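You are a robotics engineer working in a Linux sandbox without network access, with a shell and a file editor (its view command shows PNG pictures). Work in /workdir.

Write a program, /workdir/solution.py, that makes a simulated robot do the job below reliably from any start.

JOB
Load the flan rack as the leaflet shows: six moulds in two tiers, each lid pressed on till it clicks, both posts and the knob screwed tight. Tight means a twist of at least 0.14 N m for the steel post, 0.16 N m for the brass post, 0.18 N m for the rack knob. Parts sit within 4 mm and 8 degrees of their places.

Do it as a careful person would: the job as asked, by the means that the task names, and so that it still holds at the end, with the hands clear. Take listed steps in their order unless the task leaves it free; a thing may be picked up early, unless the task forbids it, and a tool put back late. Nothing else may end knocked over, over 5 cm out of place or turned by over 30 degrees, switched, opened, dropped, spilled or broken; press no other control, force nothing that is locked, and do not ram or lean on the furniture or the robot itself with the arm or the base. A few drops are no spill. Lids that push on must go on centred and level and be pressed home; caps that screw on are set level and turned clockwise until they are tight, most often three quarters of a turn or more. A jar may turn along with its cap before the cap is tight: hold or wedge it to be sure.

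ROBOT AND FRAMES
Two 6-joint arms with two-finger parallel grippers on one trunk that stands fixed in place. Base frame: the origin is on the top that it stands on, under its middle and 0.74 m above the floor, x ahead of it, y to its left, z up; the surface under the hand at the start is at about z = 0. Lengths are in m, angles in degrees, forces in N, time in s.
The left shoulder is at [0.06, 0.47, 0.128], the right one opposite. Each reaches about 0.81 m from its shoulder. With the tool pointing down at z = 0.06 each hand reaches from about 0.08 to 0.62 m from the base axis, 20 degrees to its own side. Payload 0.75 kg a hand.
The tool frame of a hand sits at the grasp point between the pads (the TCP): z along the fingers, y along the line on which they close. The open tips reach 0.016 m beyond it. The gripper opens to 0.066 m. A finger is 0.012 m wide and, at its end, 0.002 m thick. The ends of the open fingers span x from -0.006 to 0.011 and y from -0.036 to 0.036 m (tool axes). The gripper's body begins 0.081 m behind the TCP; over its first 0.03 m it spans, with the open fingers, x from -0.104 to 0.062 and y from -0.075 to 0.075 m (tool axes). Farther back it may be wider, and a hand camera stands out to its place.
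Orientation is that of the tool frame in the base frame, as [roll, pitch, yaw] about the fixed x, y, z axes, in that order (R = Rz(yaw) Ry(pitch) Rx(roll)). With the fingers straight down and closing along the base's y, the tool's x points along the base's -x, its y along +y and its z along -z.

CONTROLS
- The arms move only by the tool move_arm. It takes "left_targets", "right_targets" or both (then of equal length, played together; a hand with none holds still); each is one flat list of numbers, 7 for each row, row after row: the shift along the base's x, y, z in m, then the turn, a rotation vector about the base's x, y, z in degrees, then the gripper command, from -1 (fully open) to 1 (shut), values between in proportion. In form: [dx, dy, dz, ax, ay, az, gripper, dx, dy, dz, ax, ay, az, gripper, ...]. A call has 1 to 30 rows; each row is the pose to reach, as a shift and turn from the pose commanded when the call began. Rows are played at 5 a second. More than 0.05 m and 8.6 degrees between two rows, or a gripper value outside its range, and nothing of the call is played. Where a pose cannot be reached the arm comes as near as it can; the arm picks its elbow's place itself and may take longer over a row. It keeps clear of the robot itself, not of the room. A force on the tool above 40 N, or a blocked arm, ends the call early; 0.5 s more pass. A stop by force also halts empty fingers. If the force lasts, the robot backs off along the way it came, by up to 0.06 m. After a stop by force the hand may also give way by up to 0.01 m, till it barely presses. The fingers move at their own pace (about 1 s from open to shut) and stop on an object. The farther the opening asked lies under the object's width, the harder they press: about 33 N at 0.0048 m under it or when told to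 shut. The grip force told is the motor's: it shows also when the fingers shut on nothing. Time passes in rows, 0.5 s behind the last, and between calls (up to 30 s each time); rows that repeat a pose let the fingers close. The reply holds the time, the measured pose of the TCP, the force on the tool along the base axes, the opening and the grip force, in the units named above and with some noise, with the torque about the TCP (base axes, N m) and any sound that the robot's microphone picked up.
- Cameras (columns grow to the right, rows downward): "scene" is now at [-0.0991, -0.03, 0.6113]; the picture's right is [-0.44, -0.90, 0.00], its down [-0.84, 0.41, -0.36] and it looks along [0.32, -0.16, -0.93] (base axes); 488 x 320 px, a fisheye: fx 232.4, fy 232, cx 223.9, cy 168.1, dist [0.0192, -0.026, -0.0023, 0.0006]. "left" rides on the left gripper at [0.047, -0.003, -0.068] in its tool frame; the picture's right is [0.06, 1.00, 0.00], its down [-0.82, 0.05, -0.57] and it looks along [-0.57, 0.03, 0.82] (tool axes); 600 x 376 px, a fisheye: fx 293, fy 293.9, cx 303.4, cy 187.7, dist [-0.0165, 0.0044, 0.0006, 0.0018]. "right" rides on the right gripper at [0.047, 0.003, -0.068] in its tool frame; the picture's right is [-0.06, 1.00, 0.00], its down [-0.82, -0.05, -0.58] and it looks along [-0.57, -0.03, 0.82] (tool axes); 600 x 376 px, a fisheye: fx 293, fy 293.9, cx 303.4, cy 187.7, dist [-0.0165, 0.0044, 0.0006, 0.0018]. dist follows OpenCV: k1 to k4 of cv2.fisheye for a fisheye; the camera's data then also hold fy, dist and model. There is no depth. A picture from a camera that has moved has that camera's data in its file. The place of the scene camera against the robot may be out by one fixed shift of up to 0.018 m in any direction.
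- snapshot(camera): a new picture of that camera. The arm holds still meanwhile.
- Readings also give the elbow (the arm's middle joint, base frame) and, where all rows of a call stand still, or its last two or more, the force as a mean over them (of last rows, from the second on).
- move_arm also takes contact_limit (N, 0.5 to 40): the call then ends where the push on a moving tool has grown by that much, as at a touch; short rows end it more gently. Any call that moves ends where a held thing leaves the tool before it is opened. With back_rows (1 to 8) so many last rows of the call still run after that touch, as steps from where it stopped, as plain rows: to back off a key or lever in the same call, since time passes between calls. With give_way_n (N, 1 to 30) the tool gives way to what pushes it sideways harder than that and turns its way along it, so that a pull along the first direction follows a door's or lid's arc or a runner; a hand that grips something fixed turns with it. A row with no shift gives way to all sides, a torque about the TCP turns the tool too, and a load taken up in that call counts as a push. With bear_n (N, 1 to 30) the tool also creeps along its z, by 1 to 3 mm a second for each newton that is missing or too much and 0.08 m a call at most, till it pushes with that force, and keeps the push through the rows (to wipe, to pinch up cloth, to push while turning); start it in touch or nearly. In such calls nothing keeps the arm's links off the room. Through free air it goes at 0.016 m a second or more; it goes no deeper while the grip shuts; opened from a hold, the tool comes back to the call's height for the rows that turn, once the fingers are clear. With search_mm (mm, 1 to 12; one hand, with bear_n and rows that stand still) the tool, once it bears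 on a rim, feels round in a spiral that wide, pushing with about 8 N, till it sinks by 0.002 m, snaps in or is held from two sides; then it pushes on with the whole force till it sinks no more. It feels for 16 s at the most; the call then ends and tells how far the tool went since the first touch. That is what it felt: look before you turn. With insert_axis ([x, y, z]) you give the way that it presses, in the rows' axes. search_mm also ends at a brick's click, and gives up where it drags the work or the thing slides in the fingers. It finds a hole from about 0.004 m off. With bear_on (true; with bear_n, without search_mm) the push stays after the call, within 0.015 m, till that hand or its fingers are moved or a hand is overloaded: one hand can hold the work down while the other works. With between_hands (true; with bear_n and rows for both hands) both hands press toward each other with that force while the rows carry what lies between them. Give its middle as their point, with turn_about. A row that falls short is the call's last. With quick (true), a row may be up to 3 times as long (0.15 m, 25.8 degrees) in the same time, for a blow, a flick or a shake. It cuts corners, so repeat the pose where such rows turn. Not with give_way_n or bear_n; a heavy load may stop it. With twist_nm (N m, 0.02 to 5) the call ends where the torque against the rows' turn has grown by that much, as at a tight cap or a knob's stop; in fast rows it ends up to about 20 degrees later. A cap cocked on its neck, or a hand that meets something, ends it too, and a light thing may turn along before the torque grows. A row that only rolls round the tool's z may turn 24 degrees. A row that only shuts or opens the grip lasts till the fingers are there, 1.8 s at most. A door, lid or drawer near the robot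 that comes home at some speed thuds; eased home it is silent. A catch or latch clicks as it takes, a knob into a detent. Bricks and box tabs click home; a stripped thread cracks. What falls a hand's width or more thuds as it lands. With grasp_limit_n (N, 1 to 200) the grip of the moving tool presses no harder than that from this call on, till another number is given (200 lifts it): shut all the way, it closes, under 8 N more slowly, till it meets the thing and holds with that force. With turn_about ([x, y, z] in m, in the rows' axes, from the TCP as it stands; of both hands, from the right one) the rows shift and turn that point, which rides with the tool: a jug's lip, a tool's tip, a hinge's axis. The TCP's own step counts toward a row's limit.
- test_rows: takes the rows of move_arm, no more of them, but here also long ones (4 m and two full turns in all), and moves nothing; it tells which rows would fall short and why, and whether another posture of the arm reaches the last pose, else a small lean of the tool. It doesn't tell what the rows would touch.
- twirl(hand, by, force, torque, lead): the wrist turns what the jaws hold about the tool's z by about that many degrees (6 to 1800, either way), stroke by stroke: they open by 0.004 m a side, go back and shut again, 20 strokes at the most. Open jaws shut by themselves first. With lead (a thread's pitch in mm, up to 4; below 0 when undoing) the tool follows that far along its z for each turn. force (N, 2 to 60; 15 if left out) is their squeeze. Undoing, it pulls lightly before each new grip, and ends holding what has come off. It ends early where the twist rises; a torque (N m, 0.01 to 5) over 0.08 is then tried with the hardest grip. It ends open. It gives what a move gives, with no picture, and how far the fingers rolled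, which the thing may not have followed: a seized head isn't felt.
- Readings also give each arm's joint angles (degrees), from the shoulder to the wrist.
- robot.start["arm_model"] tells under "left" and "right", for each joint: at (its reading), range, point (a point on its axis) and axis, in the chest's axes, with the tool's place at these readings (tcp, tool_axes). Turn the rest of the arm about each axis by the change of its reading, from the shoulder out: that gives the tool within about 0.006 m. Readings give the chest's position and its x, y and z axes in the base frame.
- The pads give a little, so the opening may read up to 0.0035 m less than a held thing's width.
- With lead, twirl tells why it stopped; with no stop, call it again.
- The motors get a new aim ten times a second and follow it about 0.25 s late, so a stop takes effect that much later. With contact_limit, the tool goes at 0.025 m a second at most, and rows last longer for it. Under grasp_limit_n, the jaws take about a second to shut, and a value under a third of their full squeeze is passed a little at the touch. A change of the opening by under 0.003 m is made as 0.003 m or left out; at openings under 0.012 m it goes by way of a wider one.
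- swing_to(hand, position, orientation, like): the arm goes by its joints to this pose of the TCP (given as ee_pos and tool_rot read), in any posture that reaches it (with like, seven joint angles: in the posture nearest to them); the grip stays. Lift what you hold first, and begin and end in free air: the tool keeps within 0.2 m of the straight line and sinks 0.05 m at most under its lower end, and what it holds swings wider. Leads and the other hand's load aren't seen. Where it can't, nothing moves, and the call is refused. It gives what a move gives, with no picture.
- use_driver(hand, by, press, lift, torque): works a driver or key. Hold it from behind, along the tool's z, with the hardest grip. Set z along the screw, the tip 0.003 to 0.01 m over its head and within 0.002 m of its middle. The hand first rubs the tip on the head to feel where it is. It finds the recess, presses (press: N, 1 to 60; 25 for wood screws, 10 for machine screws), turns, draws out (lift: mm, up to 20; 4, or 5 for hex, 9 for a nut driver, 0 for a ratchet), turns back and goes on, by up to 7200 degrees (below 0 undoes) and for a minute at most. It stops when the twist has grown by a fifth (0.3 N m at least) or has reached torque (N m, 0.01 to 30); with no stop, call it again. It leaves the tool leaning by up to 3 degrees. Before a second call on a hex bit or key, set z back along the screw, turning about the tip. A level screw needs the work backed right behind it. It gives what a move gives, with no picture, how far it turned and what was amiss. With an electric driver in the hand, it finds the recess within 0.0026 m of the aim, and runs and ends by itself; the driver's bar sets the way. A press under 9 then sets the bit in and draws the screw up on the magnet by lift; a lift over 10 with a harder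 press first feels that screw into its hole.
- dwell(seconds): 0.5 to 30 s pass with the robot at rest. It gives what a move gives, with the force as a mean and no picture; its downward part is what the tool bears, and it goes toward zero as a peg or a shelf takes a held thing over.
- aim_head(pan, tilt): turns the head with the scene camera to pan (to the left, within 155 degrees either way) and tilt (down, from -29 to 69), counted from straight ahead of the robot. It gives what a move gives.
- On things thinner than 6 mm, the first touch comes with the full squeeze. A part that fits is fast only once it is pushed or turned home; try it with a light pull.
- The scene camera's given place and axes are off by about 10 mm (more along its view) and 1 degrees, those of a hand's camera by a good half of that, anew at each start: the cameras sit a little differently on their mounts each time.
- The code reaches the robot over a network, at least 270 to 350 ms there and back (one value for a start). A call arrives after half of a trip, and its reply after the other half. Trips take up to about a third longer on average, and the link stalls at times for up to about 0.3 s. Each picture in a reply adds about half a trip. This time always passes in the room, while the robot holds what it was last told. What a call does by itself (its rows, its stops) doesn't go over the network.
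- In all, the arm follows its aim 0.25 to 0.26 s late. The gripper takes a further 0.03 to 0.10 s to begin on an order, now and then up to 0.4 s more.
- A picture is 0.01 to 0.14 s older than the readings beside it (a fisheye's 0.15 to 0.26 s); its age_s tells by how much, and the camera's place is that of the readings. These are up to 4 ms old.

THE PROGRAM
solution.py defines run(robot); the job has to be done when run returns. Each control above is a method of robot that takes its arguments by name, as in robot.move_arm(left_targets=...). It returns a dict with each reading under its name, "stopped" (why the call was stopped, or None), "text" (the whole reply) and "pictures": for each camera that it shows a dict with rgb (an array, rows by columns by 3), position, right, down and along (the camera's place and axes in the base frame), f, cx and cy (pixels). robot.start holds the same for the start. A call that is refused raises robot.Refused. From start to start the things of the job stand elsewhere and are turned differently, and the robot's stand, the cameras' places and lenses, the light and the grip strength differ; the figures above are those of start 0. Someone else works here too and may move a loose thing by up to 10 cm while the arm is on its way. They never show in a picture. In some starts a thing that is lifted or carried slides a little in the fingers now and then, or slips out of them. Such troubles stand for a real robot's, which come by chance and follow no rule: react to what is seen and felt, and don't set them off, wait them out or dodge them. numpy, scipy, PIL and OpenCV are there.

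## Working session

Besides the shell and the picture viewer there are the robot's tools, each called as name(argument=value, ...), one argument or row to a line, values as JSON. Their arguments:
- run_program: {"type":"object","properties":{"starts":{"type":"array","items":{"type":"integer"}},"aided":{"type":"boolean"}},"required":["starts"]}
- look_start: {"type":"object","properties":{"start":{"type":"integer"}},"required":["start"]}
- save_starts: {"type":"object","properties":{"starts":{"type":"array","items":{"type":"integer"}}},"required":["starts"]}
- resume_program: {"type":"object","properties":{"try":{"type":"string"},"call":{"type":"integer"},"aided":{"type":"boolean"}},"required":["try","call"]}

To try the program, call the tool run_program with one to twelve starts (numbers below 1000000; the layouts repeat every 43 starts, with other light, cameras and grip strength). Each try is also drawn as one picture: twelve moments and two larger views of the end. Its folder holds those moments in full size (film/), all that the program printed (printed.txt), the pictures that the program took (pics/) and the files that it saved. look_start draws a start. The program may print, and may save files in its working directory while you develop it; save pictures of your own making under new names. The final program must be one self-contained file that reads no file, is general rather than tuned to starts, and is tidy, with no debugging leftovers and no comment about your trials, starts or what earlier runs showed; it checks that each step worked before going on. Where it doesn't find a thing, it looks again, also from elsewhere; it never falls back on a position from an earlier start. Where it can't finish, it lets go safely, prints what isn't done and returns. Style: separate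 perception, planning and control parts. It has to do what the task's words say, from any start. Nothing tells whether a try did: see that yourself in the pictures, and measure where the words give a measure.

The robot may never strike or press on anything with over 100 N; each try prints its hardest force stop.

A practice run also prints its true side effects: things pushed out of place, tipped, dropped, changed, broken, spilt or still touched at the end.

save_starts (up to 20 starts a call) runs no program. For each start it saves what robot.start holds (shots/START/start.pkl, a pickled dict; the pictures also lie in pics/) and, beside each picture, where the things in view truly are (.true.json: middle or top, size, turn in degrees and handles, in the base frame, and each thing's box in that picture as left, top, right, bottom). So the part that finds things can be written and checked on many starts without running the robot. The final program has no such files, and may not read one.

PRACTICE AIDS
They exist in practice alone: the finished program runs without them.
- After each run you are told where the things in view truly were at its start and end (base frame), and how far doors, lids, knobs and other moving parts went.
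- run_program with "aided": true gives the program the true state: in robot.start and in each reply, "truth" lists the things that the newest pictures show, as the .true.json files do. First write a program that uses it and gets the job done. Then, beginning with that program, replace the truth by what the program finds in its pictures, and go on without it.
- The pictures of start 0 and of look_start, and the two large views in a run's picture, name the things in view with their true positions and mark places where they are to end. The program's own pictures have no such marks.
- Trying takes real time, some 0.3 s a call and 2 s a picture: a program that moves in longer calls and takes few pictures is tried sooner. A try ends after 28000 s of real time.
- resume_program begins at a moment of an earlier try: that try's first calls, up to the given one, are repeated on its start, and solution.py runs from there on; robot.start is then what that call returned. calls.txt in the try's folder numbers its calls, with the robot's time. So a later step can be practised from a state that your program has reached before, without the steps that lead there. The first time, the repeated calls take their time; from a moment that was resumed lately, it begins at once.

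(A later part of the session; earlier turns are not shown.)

View /workdir/my/a.png

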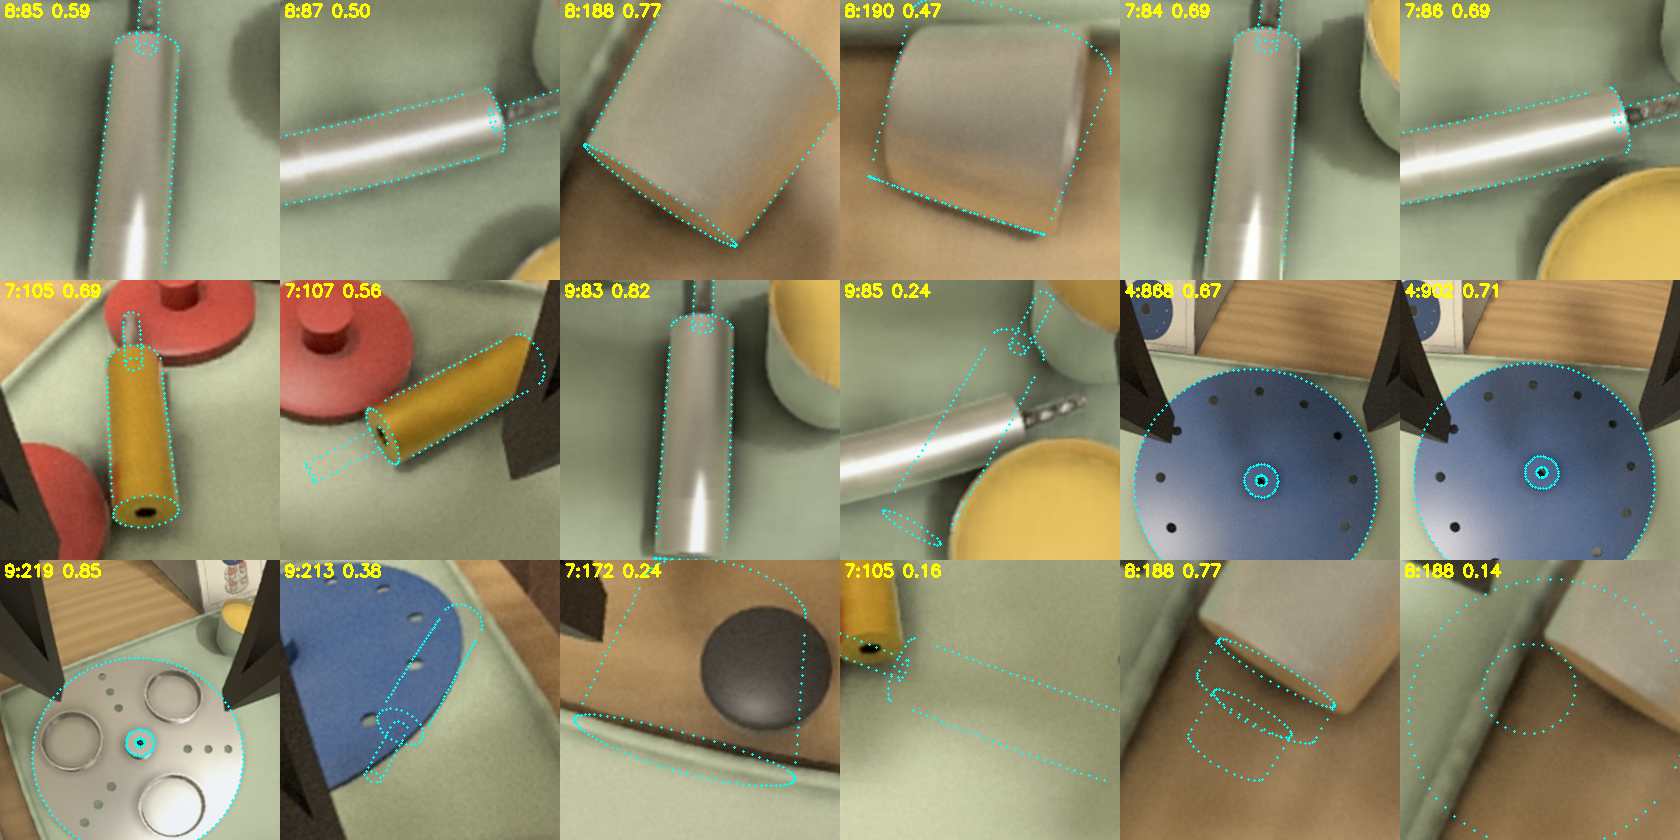

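```bash
cd /workdir && wc -l src/*.py dev/*.py && cat src/a_geometry.py src/b_picture.py
```

```text
   168 src/a_geometry.py
   157 src/b_picture.py
   324 src/c_parts.py
   384 src/d_search.py
   193 src/e_plan.py
   265 src/f_arm.py
   539 src/g_job.py
    39 dev/drop_test.py
    30 dev/e1.py
    42 dev/e2.py
   158 dev/e3.py
   224 dev/e4.py
    54 dev/e5.py
    27 dev/e_fine.py
   168 dev/harness.py
    30 dev/kin.py
    44 dev/press_test.py
    43 dev/press_test2.py
   137 dev/tmp_parts.py
    58 dev/vis.py
    39 dev/x0.py
  3123 total
"""Load the flan rack: two tiers of three lidded moulds, two posts, shelf, cover and knob.

The file has five parts: geometry, perception, planning, control and the job itself.
Poses are 4 x 4 matrices in the robot's base frame; lengths are in m, angles in rad.
"""
from collections import namedtuple
from functools import partial
from itertools import product

import cv2
import numpy as np
from scipy.ndimage import gaussian_filter1d, maximum_filter1d
from scipy.optimize import least_squares
from scipy.spatial.transform import Rotation

# ======================================================================================
# Geometry
# ======================================================================================
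MM = 0.001
DEG = np.pi / 180
UP = np.array([0.0, 0.0, 1.0])


class Trouble(Exception):
    """A step did not work."""


def rot(vector):
    return cv2.Rodrigues(np.array(vector, float))[0]


def rotvec(matrix):
    return Rotation.from_matrix(matrix).as_rotvec()


def pose(position=(0, 0, 0), rotation=None):
    frame = np.eye(4)
    frame[:3, 3] = position
    if rotation is not None:
        frame[:3, :3] = rotation
    return frame


def inverse(frame):
    return pose(-frame[:3, :3].T @ frame[:3, 3], frame[:3, :3].T)


def apply(frame, points):
    return np.asarray(points) @ frame[:3, :3].T + frame[:3, 3]


def nudged(frame, step):
    """The frame shifted by step[:3] and turned about its own origin by step[3:]."""
    return pose(frame[:3, 3] + step[:3], rot(step[3:]) @ frame[:3, :3])


def step_between(start, end):
    return np.r_[end[:3, 3] - start[:3, 3], rotvec(end[:3, :3] @ start[:3, :3].T)]


def raised(frame, height):
    return pose(frame[:3, 3] + height * UP, frame[:3, :3])


def upright(position, yaw=0.0):
    return pose(position, rot(yaw * UP))


def yaw_of(frame):
    return np.arctan2(frame[1, 0] - frame[0, 1], frame[0, 0] + frame[1, 1])


def tilt_of(frame):
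    return np.arccos(np.clip(frame[2, 2], -1, 1))


def wrap(angle, period=2 * np.pi):
    return (angle + period / 2) % period - period / 2


def heading(angle):
    return np.stack([np.cos(angle), np.sin(angle), 0 * angle], -1)


def flat_distance(a, b):
    return np.hypot(a[0] - b[0], a[1] - b[1])


def span(half, step):
    count = int(round(half / step))
    return np.arange(-count, count + 1) * step


def turned(frame, yaw):
    """The frame turned about its own z."""
    return frame @ upright((0, 0, 0), yaw)


def tool_rotation(yaw, lean=0.0):
    """Fingers down, the camera looking toward yaw, the tips leaning that way by lean."""
    return rot(yaw * UP) @ rot([0, -lean, 0]) @ np.diag([-1.0, 1.0, -1.0])


def tool_yaw(tool):
    return yaw_of(tool[:3, :3] @ tool_rotation(0))


class Kinematics:
    """The six moving joints of one arm, from the robot's own arm model.

    swing and spin tell which way the first joint turns about the vertical, and the last about the tool's z.
    """

    JOINTS = [0, 1, 3, 4, 5, 6]
    STRAIGHTEST = 14 * DEG

    def __init__(self, model, chest):
        def pick(key):
            return np.array(model[key], float)[self.JOINTS]
        self.home = pick('at') * DEG
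        self.points = pick('point') + chest
        self.axes = pick('axis') / np.linalg.norm(pick('axis'), axis=1)[:, None]
        self.low, self.high = pick('range').T * DEG
        axes = Rotation.from_matrix(np.array(model['tool_axes']).T).as_matrix()
        self.tool = pose(np.array(model['tcp']) + chest, axes)
        self.axes[5] = axes[:, 2] * np.sign(self.axes[5] @ axes[:, 2])
        self.points[5] = self.tool[:3, 3]
        self.shoulder = self.points[1]
        self.swing, self.spin = np.sign(self.axes[0, 2]), np.sign(self.axes[5] @ axes[:, 2])
        self.wrist = np.r_[apply(inverse(self.tool), self.points[4]), 1]
        self.longest = self.stretch(self.forward(np.r_[self.home[:2], self.STRAIGHTEST, self.home[3:]]))

    def chain(self, q):
        """The tool's pose and its Jacobian."""
        turn, shift, points, axes = np.eye(3), np.zeros(3), [], []
        for axis, point, angle in zip(self.axes, self.points, q - self.home):
            points.append(turn @ point + shift)
            axes.append(turn @ axis)
            turn = turn @ rot(axis * angle)
            shift = points[-1] - turn @ point
        tool = pose(shift, turn) @ self.tool
        return tool, np.vstack([np.cross(axes, tool[:3, 3] - points).T, np.array(axes).T])

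    def forward(self, q):
        return self.chain(q)[0]

    def stretch(self, tools):
        """How far from the shoulder the wrist is at these tool poses."""
        return np.linalg.norm((tools @ self.wrist)[..., :3] - self.shoulder, axis=-1)

    def azimuth(self, point):
        return np.arctan2(point[1] - self.shoulder[1], point[0] - self.shoulder[0])

    def roll(self, tool):
        """How far the camera looks away from the direction in which the arm reaches."""
        return wrap(tool_yaw(tool) - self.azimuth(tool @ self.wrist))

    def solve(self, target, seed):
        """Joint angles near the seed that give this pose, or None."""
        q = np.array(seed, float)
        for _ in range(25):
            tool, jacobian = self.chain(q)
            error = step_between(tool, target)
            if np.abs(error).max() < 1e-6:
                return q
            change = np.linalg.solve(jacobian.T @ jacobian + 1e-7 * np.eye(6), jacobian.T @ error)
            q += change * min(1.0, 0.5 / np.abs(change).max())
        return None


# ======================================================================================
# Perception: pictures and edge fitting
# ======================================================================================
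Edges = namedtuple('Edges', 'points along outward channel sign strength')
Fit = namedtuple('Fit', 'pose support matches spread')


class Picture:
    """A fisheye picture with the pose of its camera (x right, y down, z along the view)."""

    def __init__(self, data, camera=None, joints=None, gap=None):
        self.camera, self.joints, self.gap = camera, joints, gap
        self.rgb = data['rgb'].astype(np.float32)
        self.focal = np.array([data['f'], data.get('fy', data['f'])])
        self.centre = np.array([data['cx'], data['cy']])
        self.dist = np.array(data['dist'], float)
        axes = np.array([data['right'], data['down'], data['along']], float).T
        self.pose = pose(data['position'], Rotation.from_matrix(axes).as_matrix())
        self.channels = {}
        self.hidden = np.zeros(self.rgb.shape[:2], np.float32)

    def pixels(self, points):
        """Pixels of points given in the camera's frame."""
        radius = np.maximum(np.hypot(points[..., 0], points[..., 1]), 1e-9)
        angle = np.arctan2(radius, points[..., 2])
        bent = angle * (1 + angle ** 2 * np.polyval(self.dist[::-1], np.minimum(angle, 1.4) ** 2))
        return points[..., :2] * (bent / radius)[..., None] * self.focal + self.centre

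    def project(self, points):
        return self.pixels(apply(inverse(self.pose), points))

    def channel(self, name):
        if name not in self.channels:
            red, green, blue = self.rgb.transpose(2, 0, 1)
            total = red + green + blue + 30
            self.channels[name] = {
                'colour': lambda: self.rgb,
                'light': lambda: total / 300,
                'shade': lambda: np.log(total),
                'red': lambda: 3 * (red - green) / total,
                'yellow': lambda: (6 * green - red - 5 * blue) / total,
                'warm': lambda: 3 * (red - blue) / total,
                'lively': lambda: self.channel('shade') + self.channel('yellow'),
            }[name]()
        return self.channels[name]

    def softened(self, name):
        if (name, 'soft') not in self.channels:
            self.channels[name, 'soft'] = cv2.GaussianBlur(self.channel(name), (0, 0), 1.1)
        return self.channels[name, 'soft']

    def sample(self, image, pixels):
        grid = pixels.reshape(-1, pixels.shape[-2], 2).astype(np.float32)
        values = cv2.remap(image, grid[..., 0], grid[..., 1], cv2.INTER_LINEAR,
                           borderMode=cv2.BORDER_REPLICATE)
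        return values.reshape(pixels.shape[:-1] + image.shape[2:])

    def shows(self, pixels):
        """Which pixels lie inside the lens's image and are not behind the fingers."""
        height, width = self.hidden.shape
        inside = np.all((pixels > 3) & (pixels < [width - 4, height - 4]), axis=-1)
        inside &= np.linalg.norm((pixels - self.centre) / self.focal, axis=-1) < 1.04
        return inside & (self.sample(self.hidden, pixels) < 0.01)

    def find_edges(self, frame, edges, reach):
        """Search across each model edge; gives the pixels found, their normals and masks."""
        local = inverse(self.pose) @ frame
        at = self.pixels(apply(local, edges.points))
        along = self.pixels(apply(local, edges.points + 1e-4 * edges.along)) - at
        along /= np.linalg.norm(along, axis=1)[:, None] + 1e-12
        normal = along[:, ::-1] * [1, -1]
        outward = self.pixels(apply(local, edges.points + 1e-4 * edges.outward)) - at
        normal *= np.where((outward * normal).sum(1) < 0, -1, 1)[:, None]
        offsets = np.arange(-reach - 2, reach + 2.01, 0.5)
        grid = at[:, None] + offsets[None, :, None] * normal[:, None]
        image = self.channel(edges.channel)
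        profile = sum(self.sample(image, grid + side * along[:, None])
                      for side in (-1.5, -0.5, 0.5, 1.5)) / 4
        slope = 2 * gaussian_filter1d(profile, 1.6, axis=1, order=1, mode='nearest')
        if edges.channel == 'colour':
            slope = np.linalg.norm(slope, axis=2) / (profile.mean((1, 2))[:, None] + 10)
        slope = slope * edges.sign if edges.sign else np.abs(slope)
        merit = slope * np.exp(-0.5 * (offsets / (1.2 * reach)) ** 2)
        best = merit[:, 4:-4].argmax(1) + 4
        before, peak, after = (slope[np.arange(len(at)), best + k] for k in (-1, 0, 1))
        fine = np.clip(0.5 * (before - after) / (before - 2 * peak + after - 1e-12), -0.5, 0.5)
        found = at + (offsets[best] + 0.5 * fine)[:, None] * normal
        visible = self.shows(at)
        good = (peak >= np.maximum(before, after)) & (peak > edges.strength)
        return found, normal, visible & good & self.shows(found), visible


def circle_edges(radius, height, channel, sign, strength, count=72, centre=(0, 0)):
    outward = heading(np.arange(count) * 2 * np.pi / count)
    points = radius * outward + [centre[0], centre[1], height]
    return Edges(points, np.cross(UP, outward), outward, channel, sign, strength)


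def line_edges(start, end, outward, channel, sign, strength, count=12, margin=0.1):
    start, end = np.array(start, float), np.array(end, float)
    points = start + np.linspace(margin, 1 - margin, count)[:, None] * (end - start)
    along = np.tile((end - start) / np.linalg.norm(end - start), (count, 1))
    return Edges(points, along, np.tile(outward, (count, 1)), channel, sign, strength)


def only(edges, keep):
    return edges._replace(points=edges.points[keep], along=edges.along[keep],
                          outward=edges.outward[keep])


def facing(edges, eye):
    """How squarely each edge's outward side faces the eye, seen from above (tangent of the angle)."""
    sight = eye - edges.points
    return (sight * edges.outward).sum(1) / np.maximum(np.abs(sight[:, 2]), 1e-6)


def fit_edges(picture, model, guess, sigma, reaches, covered=None):
    """Fit a pose so that the model's edges lie on those in the picture.

    model(eye) lists the edges seen from a point in the model's frame; sigma is how far the
    pose may lie from the guess; covered(points) tells which points other parts hide.
    """
    step, to_camera = np.zeros(6), inverse(picture.pose)
    for reach in reaches:
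        frame = nudged(guess, step)
        matches, visible = [], 0
        for edges in model(apply(inverse(frame), picture.pose[:3, 3])):
            if covered is not None and len(edges.points):
                edges = only(edges, ~covered(apply(frame, edges.points)))
            if len(edges.points):
                found, normal, good, shown = picture.find_edges(frame, edges, reach)
                matches.append(np.hstack([edges.points, found, normal])[good])
                visible += shown.sum()
        if sum(map(len, matches)) < 8:
            return Fit(guess, 0.0, 0, sigma)
        points, found, normal = np.split(np.vstack(matches), [3, 5], axis=1)

        def misses(change):
            seen = picture.pixels(apply(to_camera @ nudged(guess, change), points))
            return ((seen - found) * normal).sum(1)

        for scale in np.maximum(reach * np.array([0.6, 0.35, 0.2, 0.12, 0.12]), 0.35):
            miss = misses(step)
            slopes = np.array([misses(step + 1e-6 * unit) - miss for unit in np.eye(6)]).T / 1e-6
            weight = 1 / (1 + (miss / scale) ** 2) / max(scale, 0.6) ** 2
            information = slopes.T @ (slopes * weight[:, None])
            step = step - np.linalg.solve(information + np.diag(sigma ** -2.0),
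                                          slopes.T @ (weight * miss) + step / sigma ** 2)
    close = (np.abs(misses(step)) < 0.9).sum()
    spread = np.sqrt(np.diag(np.linalg.inv(information + np.diag(sigma ** -2.0))))
    return Fit(nudged(guess, step), close / max(visible, 1), close, spread)


def sigmas(flat, height, tilt, turn=1e-6):
    return np.array([flat, flat, height, tilt, tilt, turn], float)
```

```bash
cd /workdir && cat src/c_parts.py
```

```text
# ======================================================================================
# Perception: the parts (each in its own frame, with the origin in the middle of its foot)
# ======================================================================================
PLATE_RADIUS = 90 * MM
RING_CIRCLE, HOLE_CIRCLE = 56 * MM, 70 * MM
BASE_TOP = 14 * MM
SHEET = 2 * MM
HUB_TOP = 14 * MM
STEEL_BODY, BRASS_BODY, STUD = 68 * MM, 57 * MM, 24 * MM
MOULD_TOP = 42 * MM
TRAY_FLOOR = 6 * MM
FULL_GAP = 66 * MM
TRUNK_RADIUS, MOUNT_RADIUS = 50 * MM, 110 * MM


def arc(radius, height, eye, low=-np.inf, high=np.inf, channel='colour', sign=1, strength=0.03,
        count=48, centre=(0, 0)):
    """That part of a circle whose outside faces the eye by between low and high."""
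    edges = circle_edges(radius, height, channel, sign, strength, count, centre)
    faces = facing(edges, eye)
    return only(edges, (faces > low) & (faces < high))


def flanks(bottom, top, eye, count=12):
    """The two outlines of an upright cylinder or cone; its bottom and top are each a radius and a height."""
    spread = np.arccos(min(bottom[0] / np.hypot(eye[0], eye[1]), 1.0))
    sides = heading(np.arctan2(eye[1], eye[0]) + np.array([spread, -spread]))
    return [line_edges(bottom[0] * side + bottom[1] * UP, top[0] * side + top[1] * UP, side, 'colour', 1, 0.025,
                       count) for side in sides]


def ring_centres(top):
    return RING_CIRCLE * heading(np.arange(3) * 120 * DEG) + top * UP


def ring_edges(top, eye):
    walls = ((23.1, 0, -np.inf, -0.1, -1), (24.5, 6.8, -np.inf, -0.1, 1),
             (26, 0, 0.3, np.inf, 1), (26, 6.8, 0.3, np.inf, -1))
    return [arc(radius * MM, top + height * MM, eye, low, high, 'shade', sign, 0.03, 40, centre)
            for centre in ring_centres(top) for radius, height, low, high, sign in walls]


def hub_edges(eye):
    return [arc(11 * MM, HUB_TOP, eye, strength=0.02, count=36),
            arc(3.5 * MM, HUB_TOP, eye, count=24)]


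def base_edges(eye):
    return [arc(PLATE_RADIUS, BASE_TOP, eye, channel='warm', strength=0.02, count=120)
            ] + ring_edges(BASE_TOP, eye)


def ringed_edges(eye):
    return [arc(PLATE_RADIUS, SHEET, eye, count=120)] + ring_edges(SHEET, eye)


def shelf_edges(eye):
    holes = [arc(3.8 * MM, SHEET, eye, count=10, centre=radius * MM * way)
             for radius in (40, 57.8, 75.9) for way in heading(np.array([60, 180, 300]) * DEG)]
    return ringed_edges(eye) + hub_edges(eye) + holes


def hubbed_edges(eye):
    return [arc(PLATE_RADIUS, SHEET, eye, count=120)] + hub_edges(eye)


def cover_edges(eye):
    holes = [arc(4.2 * MM, SHEET, eye, low=0, channel='warm', sign=-1, strength=0.04, count=12, centre=centre)
             for centre in HOLE_CIRCLE * heading(np.arange(12) * 30 * DEG)]
    return [arc(PLATE_RADIUS, SHEET, eye, channel='warm', strength=0.04, count=120)] + hub_edges(eye) + holes


def mould_edges(eye):
    return [arc(26.5 * MM, MOULD_TOP, eye, channel='yellow', sign=-1, strength=0.04, count=72)]


def close_mould_edges(eye):
    return [arc(26.4 * MM, MOULD_TOP, eye, low=-0.3, channel='yellow', sign=-1, strength=0.04, count=72),
            arc(26.8 * MM, MOULD_TOP, eye, high=0.1, strength=0.02, count=72),
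            arc(24.7 * MM, 35.8 * MM, eye, high=-0.2, channel='shade', strength=0.015, count=72),
            arc(22 * MM, 0, eye, low=0.3)]


def lid_edges(eye):
    return [arc(29.8 * MM, 6 * MM, eye, high=0, channel='red', sign=-1, count=72),
            arc(29.8 * MM, 0, eye, low=0.02, channel='red', sign=-1, count=72),
            arc(8.6 * MM, 20.7 * MM, eye, channel='shade', sign=0, strength=0.02, count=30)]


def close_lid_edges(eye):
    return [arc(29.8 * MM, 6 * MM, eye, channel='red', sign=-1, count=72),
            arc(8.2 * MM, 21 * MM, eye, channel='shade', strength=0.012, count=30)]


def post_edges(radius, body, eye):
    shoulder = arc(radius, body, eye, count=40)
    stud = [(np.eye(4), 3 * MM, body, body + STUD)]
    return ([only(shoulder, ~behind(eye, shoulder.points, stud)), arc(radius, 0, eye, low=0.15, count=30),
             arc(3 * MM, body + STUD - MM, eye, high=-0.1, count=20)]
            + flanks((radius, 0), (radius, body), eye, 20) + flanks((3 * MM, body), (3 * MM, body + STUD), eye, 10))


def knob_edges(eye):
    return [arc(16.4 * MM, 25 * MM, eye, high=-0.05, channel='shade', count=60),
            arc(16.65 * MM, 15.4 * MM, eye, low=0.08, strength=0.02, count=60)]


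def side_edges(sections, eye):
    """The outline of a part that lies on its side; each of its sections is a cylinder or a cone."""
    edges = []
    for bottom, top in sections:
        edges += flanks(bottom, top, eye, int((top[1] - bottom[1]) / (2.5 * MM)))
        for (radius, height), outward in ((bottom, -1), (top, 1)):
            in_view = (eye[2] - height) * outward > 0
            edges.append(arc(radius, height, eye, low=-np.inf if in_view else 0, count=int(3 * radius / MM)))
    return edges


def lies(frame):
    return tilt_of(frame) > 45 * DEG


class Kind:
    """A sort of part. Sizes are given in mm and degrees.

    solids are its cylinders (radius, from, to) and period the turn after which it looks the same.
    edges(eye) lists what shows of it, and held_edges(eye) what it is found by in the fingers.
    It is gripped where it is width wide, with the finger tips at the height tips, with squeeze N
    and the hand leaning by lean at most. It first meets its seat at the height entry over it, and
    sinks to the height rest; the next part sits on it at the height bears. twist is the torque
    in N m at which it is tight, if it is screwed on; drag is how far it is turned along when
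    the part on it is tightened. If it can fall over, it then lies tilted by prone and shows its
    sections (radius and height at the bottom, and at the top).
    """

    def __init__(self, name, solids, edges, held_edges=None, period=0, width=0, tips=0, squeeze=0, lean=0,
                 entry=0, rest=0, bears=0, twist=0, drag=0, prone=0, sections=()):
        self.name, self.squeeze, self.twist = name, squeeze, twist
        self.edges, self.held_edges = edges, held_edges or edges
        self.side_edges = partial(side_edges, np.reshape(sections, (-1, 2, 2)) * MM)
        self.solids = [tuple(size * MM for size in solid) for solid in solids]
        self.width, self.tips, self.entry, self.rest, self.bears = np.array([width, tips, entry, rest, bears]) * MM
        self.period, self.lean, self.drag, self.prone = np.array([period, lean, drag, prone]) * DEG
        self.radius, self.height = max(solid[0] for solid in self.solids), self.solids[-1][2]
        self.opening = min(self.width + 18 * MM, FULL_GAP)
        self.clear = self.height - self.tips + 8 * MM

    def outline(self, frame):
        """The edges that show of it in this pose, however it is turned about its own axis."""
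        return self.side_edges if lies(frame) else self.held_edges if self.period else self.edges


RINGED = Kind('ringed plate', [(90, 0, 2)], ringed_edges, period=120)
BASE = Kind('base', [(90, 0, 14), (3, 14, 26)], base_edges, period=120, bears=14)
SHELF = Kind('shelf', [(90, 0, 2), (11, 2, 14)], shelf_edges, hubbed_edges, period=120,
             width=22, tips=4, squeeze=30, lean=32, entry=24, bears=14, drag=1.5)
COVER = Kind('cover', [(90, 0, 2), (11, 2, 14)], cover_edges, hubbed_edges, period=30,
             width=22, tips=4, squeeze=30, lean=32, entry=24, bears=14, drag=10)
MOULD = Kind('mould', [(24, 0, 20), (27, 20, 42)], mould_edges, close_mould_edges,
             width=51, tips=22, squeeze=15, lean=16, entry=7, bears=36.8,
             prone=84, sections=[(22, 0, 26.6, 42)])
LID = Kind('lid', [(30, 0, 7), (8.7, 7, 21)], lid_edges, close_lid_edges,
           width=16, tips=9.5, squeeze=25, lean=16, entry=5, rest=2)
STEEL = Kind('steel post', [(9.5, 0, 68), (3, 68, 92)], partial(post_edges, 9.17 * MM, STEEL_BODY),
             width=19, tips=48, squeeze=40, lean=12, entry=12, rest=4.5, bears=68, twist=0.14,
             prone=90, sections=[(9.3, 0, 9.3, 68), (3, 68, 3, 92)])
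BRASS = Kind('brass post', [(9.5, 0, 57), (3, 57, 81)], partial(post_edges, 9.28 * MM, BRASS_BODY),
             width=19, tips=36, squeeze=40, lean=12, entry=10, rest=4, bears=57, twist=0.16,
             prone=90, sections=[(9.3, 0, 9.3, 57), (3, 57, 3, 81)])
KNOB = Kind('knob', [(11, 0, 15), (16.7, 15, 27)], knob_edges,
            width=33, tips=13, squeeze=20, lean=16, entry=10, rest=6.3, twist=0.18,
            prone=70, sections=[(11, 0, 11, 13), (16.6, 15, 16.4, 25)])
STOCK = {COVER: 1, SHELF: 1, MOULD: 6, LID: 6, BRASS: 1, KNOB: 1, STEEL: 1}


class Thing:
    """A part, where it was last seen, and its home: the place on the table to which it can go back.

    It is staged once one hand has put it ready for the other.
    """

    def __init__(self, of_kind, at):
        self.kind, self.pose, self.home, self.staged = of_kind, at, at, False

    @property
    def position(self):
        return self.pose[:3, 3]

    @property
    def middle(self):
        return apply(self.pose, self.kind.height / 2 * UP)

    def solids(self):
        return [(self.pose,) + solid for solid in self.kind.solids]


class Rack:
    """The base and the parts that have been put on it, in their order."""

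    def __init__(self, base):
        self.base, self.parts, self.level = base, [base], base.position[2]

    def level_pose(self):
        return upright([*self.base.position[:2], self.level], yaw_of(self.base.pose))

    def move_to(self, base_pose):
        for part in self.parts[1:]:
            part.pose = base_pose @ inverse(self.base.pose) @ part.pose
        self.base.pose = base_pose

    def bears(self, thing):
        return flat_distance(thing.position, self.base.position) < PLATE_RADIUS

    def tier(self):
        """The uppermost plate and what stands on it, in the base's frame."""
        tier = self.parts[max(k for k, part in enumerate(self.parts) if part.kind.period):]
        return [Thing(part.kind, inverse(self.base.pose) @ part.pose) for part in tier]

    def open_mould(self):
        """The first mould without a lid, while the lids of a tier are put on."""
        return self.parts[-3]

    def seat(self, kind):
        """Where the next part belongs, in the base's frame. Of the free rings the farthest comes first."""
        tier = self.tier()
        if kind is MOULD:
            rings = [tier[0].pose @ pose(centre) for centre in ring_centres(tier[0].kind.solids[0][2])]
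            free = [ring for ring in rings if all(flat_distance(ring[:3, 3], part.position) > 20 * MM for part in tier)]
            return max(free, key=lambda ring: (self.base.pose @ ring)[0, 3])
        under = tier[-3] if kind is LID else tier[0] if kind.twist else next(p for p in tier if p.kind.twist)
        return upright(under.position + under.kind.bears * UP, kind.drag)

    def edges(self, eye):
        """The edges that show of the uppermost tier, in the base's frame."""
        tier, groups = self.tier(), {}
        for part in tier:
            others = solids_of(other for other in tier[1:] if other is not part)
            for edges in part.kind.edges(apply(inverse(part.pose), eye)):
                points, turn = apply(part.pose, edges.points), part.pose[:3, :3].T
                rows = np.hstack([points, edges.along @ turn, edges.outward @ turn])
                groups.setdefault(edges[3:], []).append(rows[~behind(eye, points, others)])
        return [Edges(*np.split(np.vstack(rows), 3, axis=1), *look) for look, rows in groups.items()]


def solids_of(things):
    return [solid for thing in things for solid in thing.solids()]


def behind(eye, points, solids, margin=1.2 * MM):
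    """Which points have one of the cylinders between them and the eye."""
    hidden = np.zeros(len(points), bool)
    for frame, radius, low, high in solids:
        start = apply(inverse(frame), eye)
        sight = apply(inverse(frame), points) - start
        crossings = (np.array([[low], [high]]) - start[2]) / np.where(sight[:, 2] == 0, 1e-9, sight[:, 2])
        enter, leave = np.clip(np.sort(crossings, axis=0), 0, 0.998)
        nearest = np.clip(-sight[:, :2] @ start[:2] / ((sight[:, :2] ** 2).sum(1) + 1e-12), enter, leave)
        miss = np.linalg.norm(start[:2] + nearest[:, None] * sight[:, :2], axis=1)
        hidden |= (leave > enter) & (miss < radius + margin)
    return hidden


# ======================================================================================
# Perception: the robot's own fingers
# ======================================================================================
TIP = np.array([2.5, 0, 16]) * MM


def finger_corners(gap, side, heights):
    """The four corners of a finger's cross-section, at these heights over its tip (tool frame)."""
    front, back = -1.42 * MM - 0.36 * heights, 8.53 * MM + 0.192 * heights
    inner, outer = gap / 2 + 0.1 * heights, gap / 2 + 1.68 * MM + 0.46 * heights
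    return np.array([np.c_[x, side * y, TIP[2] - heights]
                     for x, y in ((front, inner), (back, inner), (back, outer), (front, outer))])


def finger_edges(gap):
    edges = []
    for side in (1, -1):
        front, back, outer, _ = finger_corners(gap, side, np.array([0, 25, 40]) * MM)
        edges += [line_edges(back[0], front[0], [0, -side, 0], 'light', 1, 0.04, 10, 0.2),
                  line_edges(front[0], front[2], [0, -side, 0], 'light', 1, 0.04, 20, 0.06),
                  line_edges(outer[0], outer[1], [1, side, 0], 'light', 1, 0.04, 16, 0.06)]
    return edges


def hide_fingers(picture, tool, gap):
    mask = np.zeros(picture.hidden.shape, np.uint8)
    for side in (1, -1):
        outline = picture.project(apply(tool, finger_corners(gap, side, np.arange(0, 73, 8) * MM)))
        for k in range(outline.shape[1] - 1):
            hull = cv2.convexHull(outline[:, k:k + 2].reshape(-1, 2).round().astype(np.int32))
            cv2.fillConvexPoly(mask, hull, 1)
    picture.hidden = cv2.dilate(mask, np.ones((9, 9), np.uint8)).astype(np.float32)


def locate_fingers(picture, tool):
    picture.hidden[:] = 0
    edges = finger_edges(picture.gap)
    points, outward = (np.vstack([e[field] for e in edges]) for field in (0, 2))
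    steps = np.arange(-15, 15.1, 1.5) * MM
    shifts = np.stack(np.meshgrid(steps, steps, steps), -1).reshape(-1, 1, 3)
    outside, inside = (picture.sample(picture.channel('shade'),
                                      picture.project(apply(tool, points + shifts + side * outward)))
                       for side in (1.2 * MM, -1.2 * MM))
    best = shifts[np.clip(outside - inside, -1, 1).sum(1).argmax(), 0]
    return fit_edges(picture, lambda eye: edges, tool @ pose(best),
                     sigmas(10 * MM, 10 * MM, 0.7 * DEG, 0.7 * DEG), (6, 4, 2, 2))


def finger_mount(pictures, kin, offsets):
    """The camera's pose in the frame of the fingers, from a picture that shows them well."""
    best, mount = 0.5, None
    for picture in pictures:
        fit = locate_fingers(picture, kin.forward(picture.joints + offsets))
        if fit.support > best:
            best, mount = fit.support, inverse(fit.pose) @ picture.pose
        if best > 0.93:
            break
    if mount is None:
        raise Trouble('the fingers do not show')
    return mount
```

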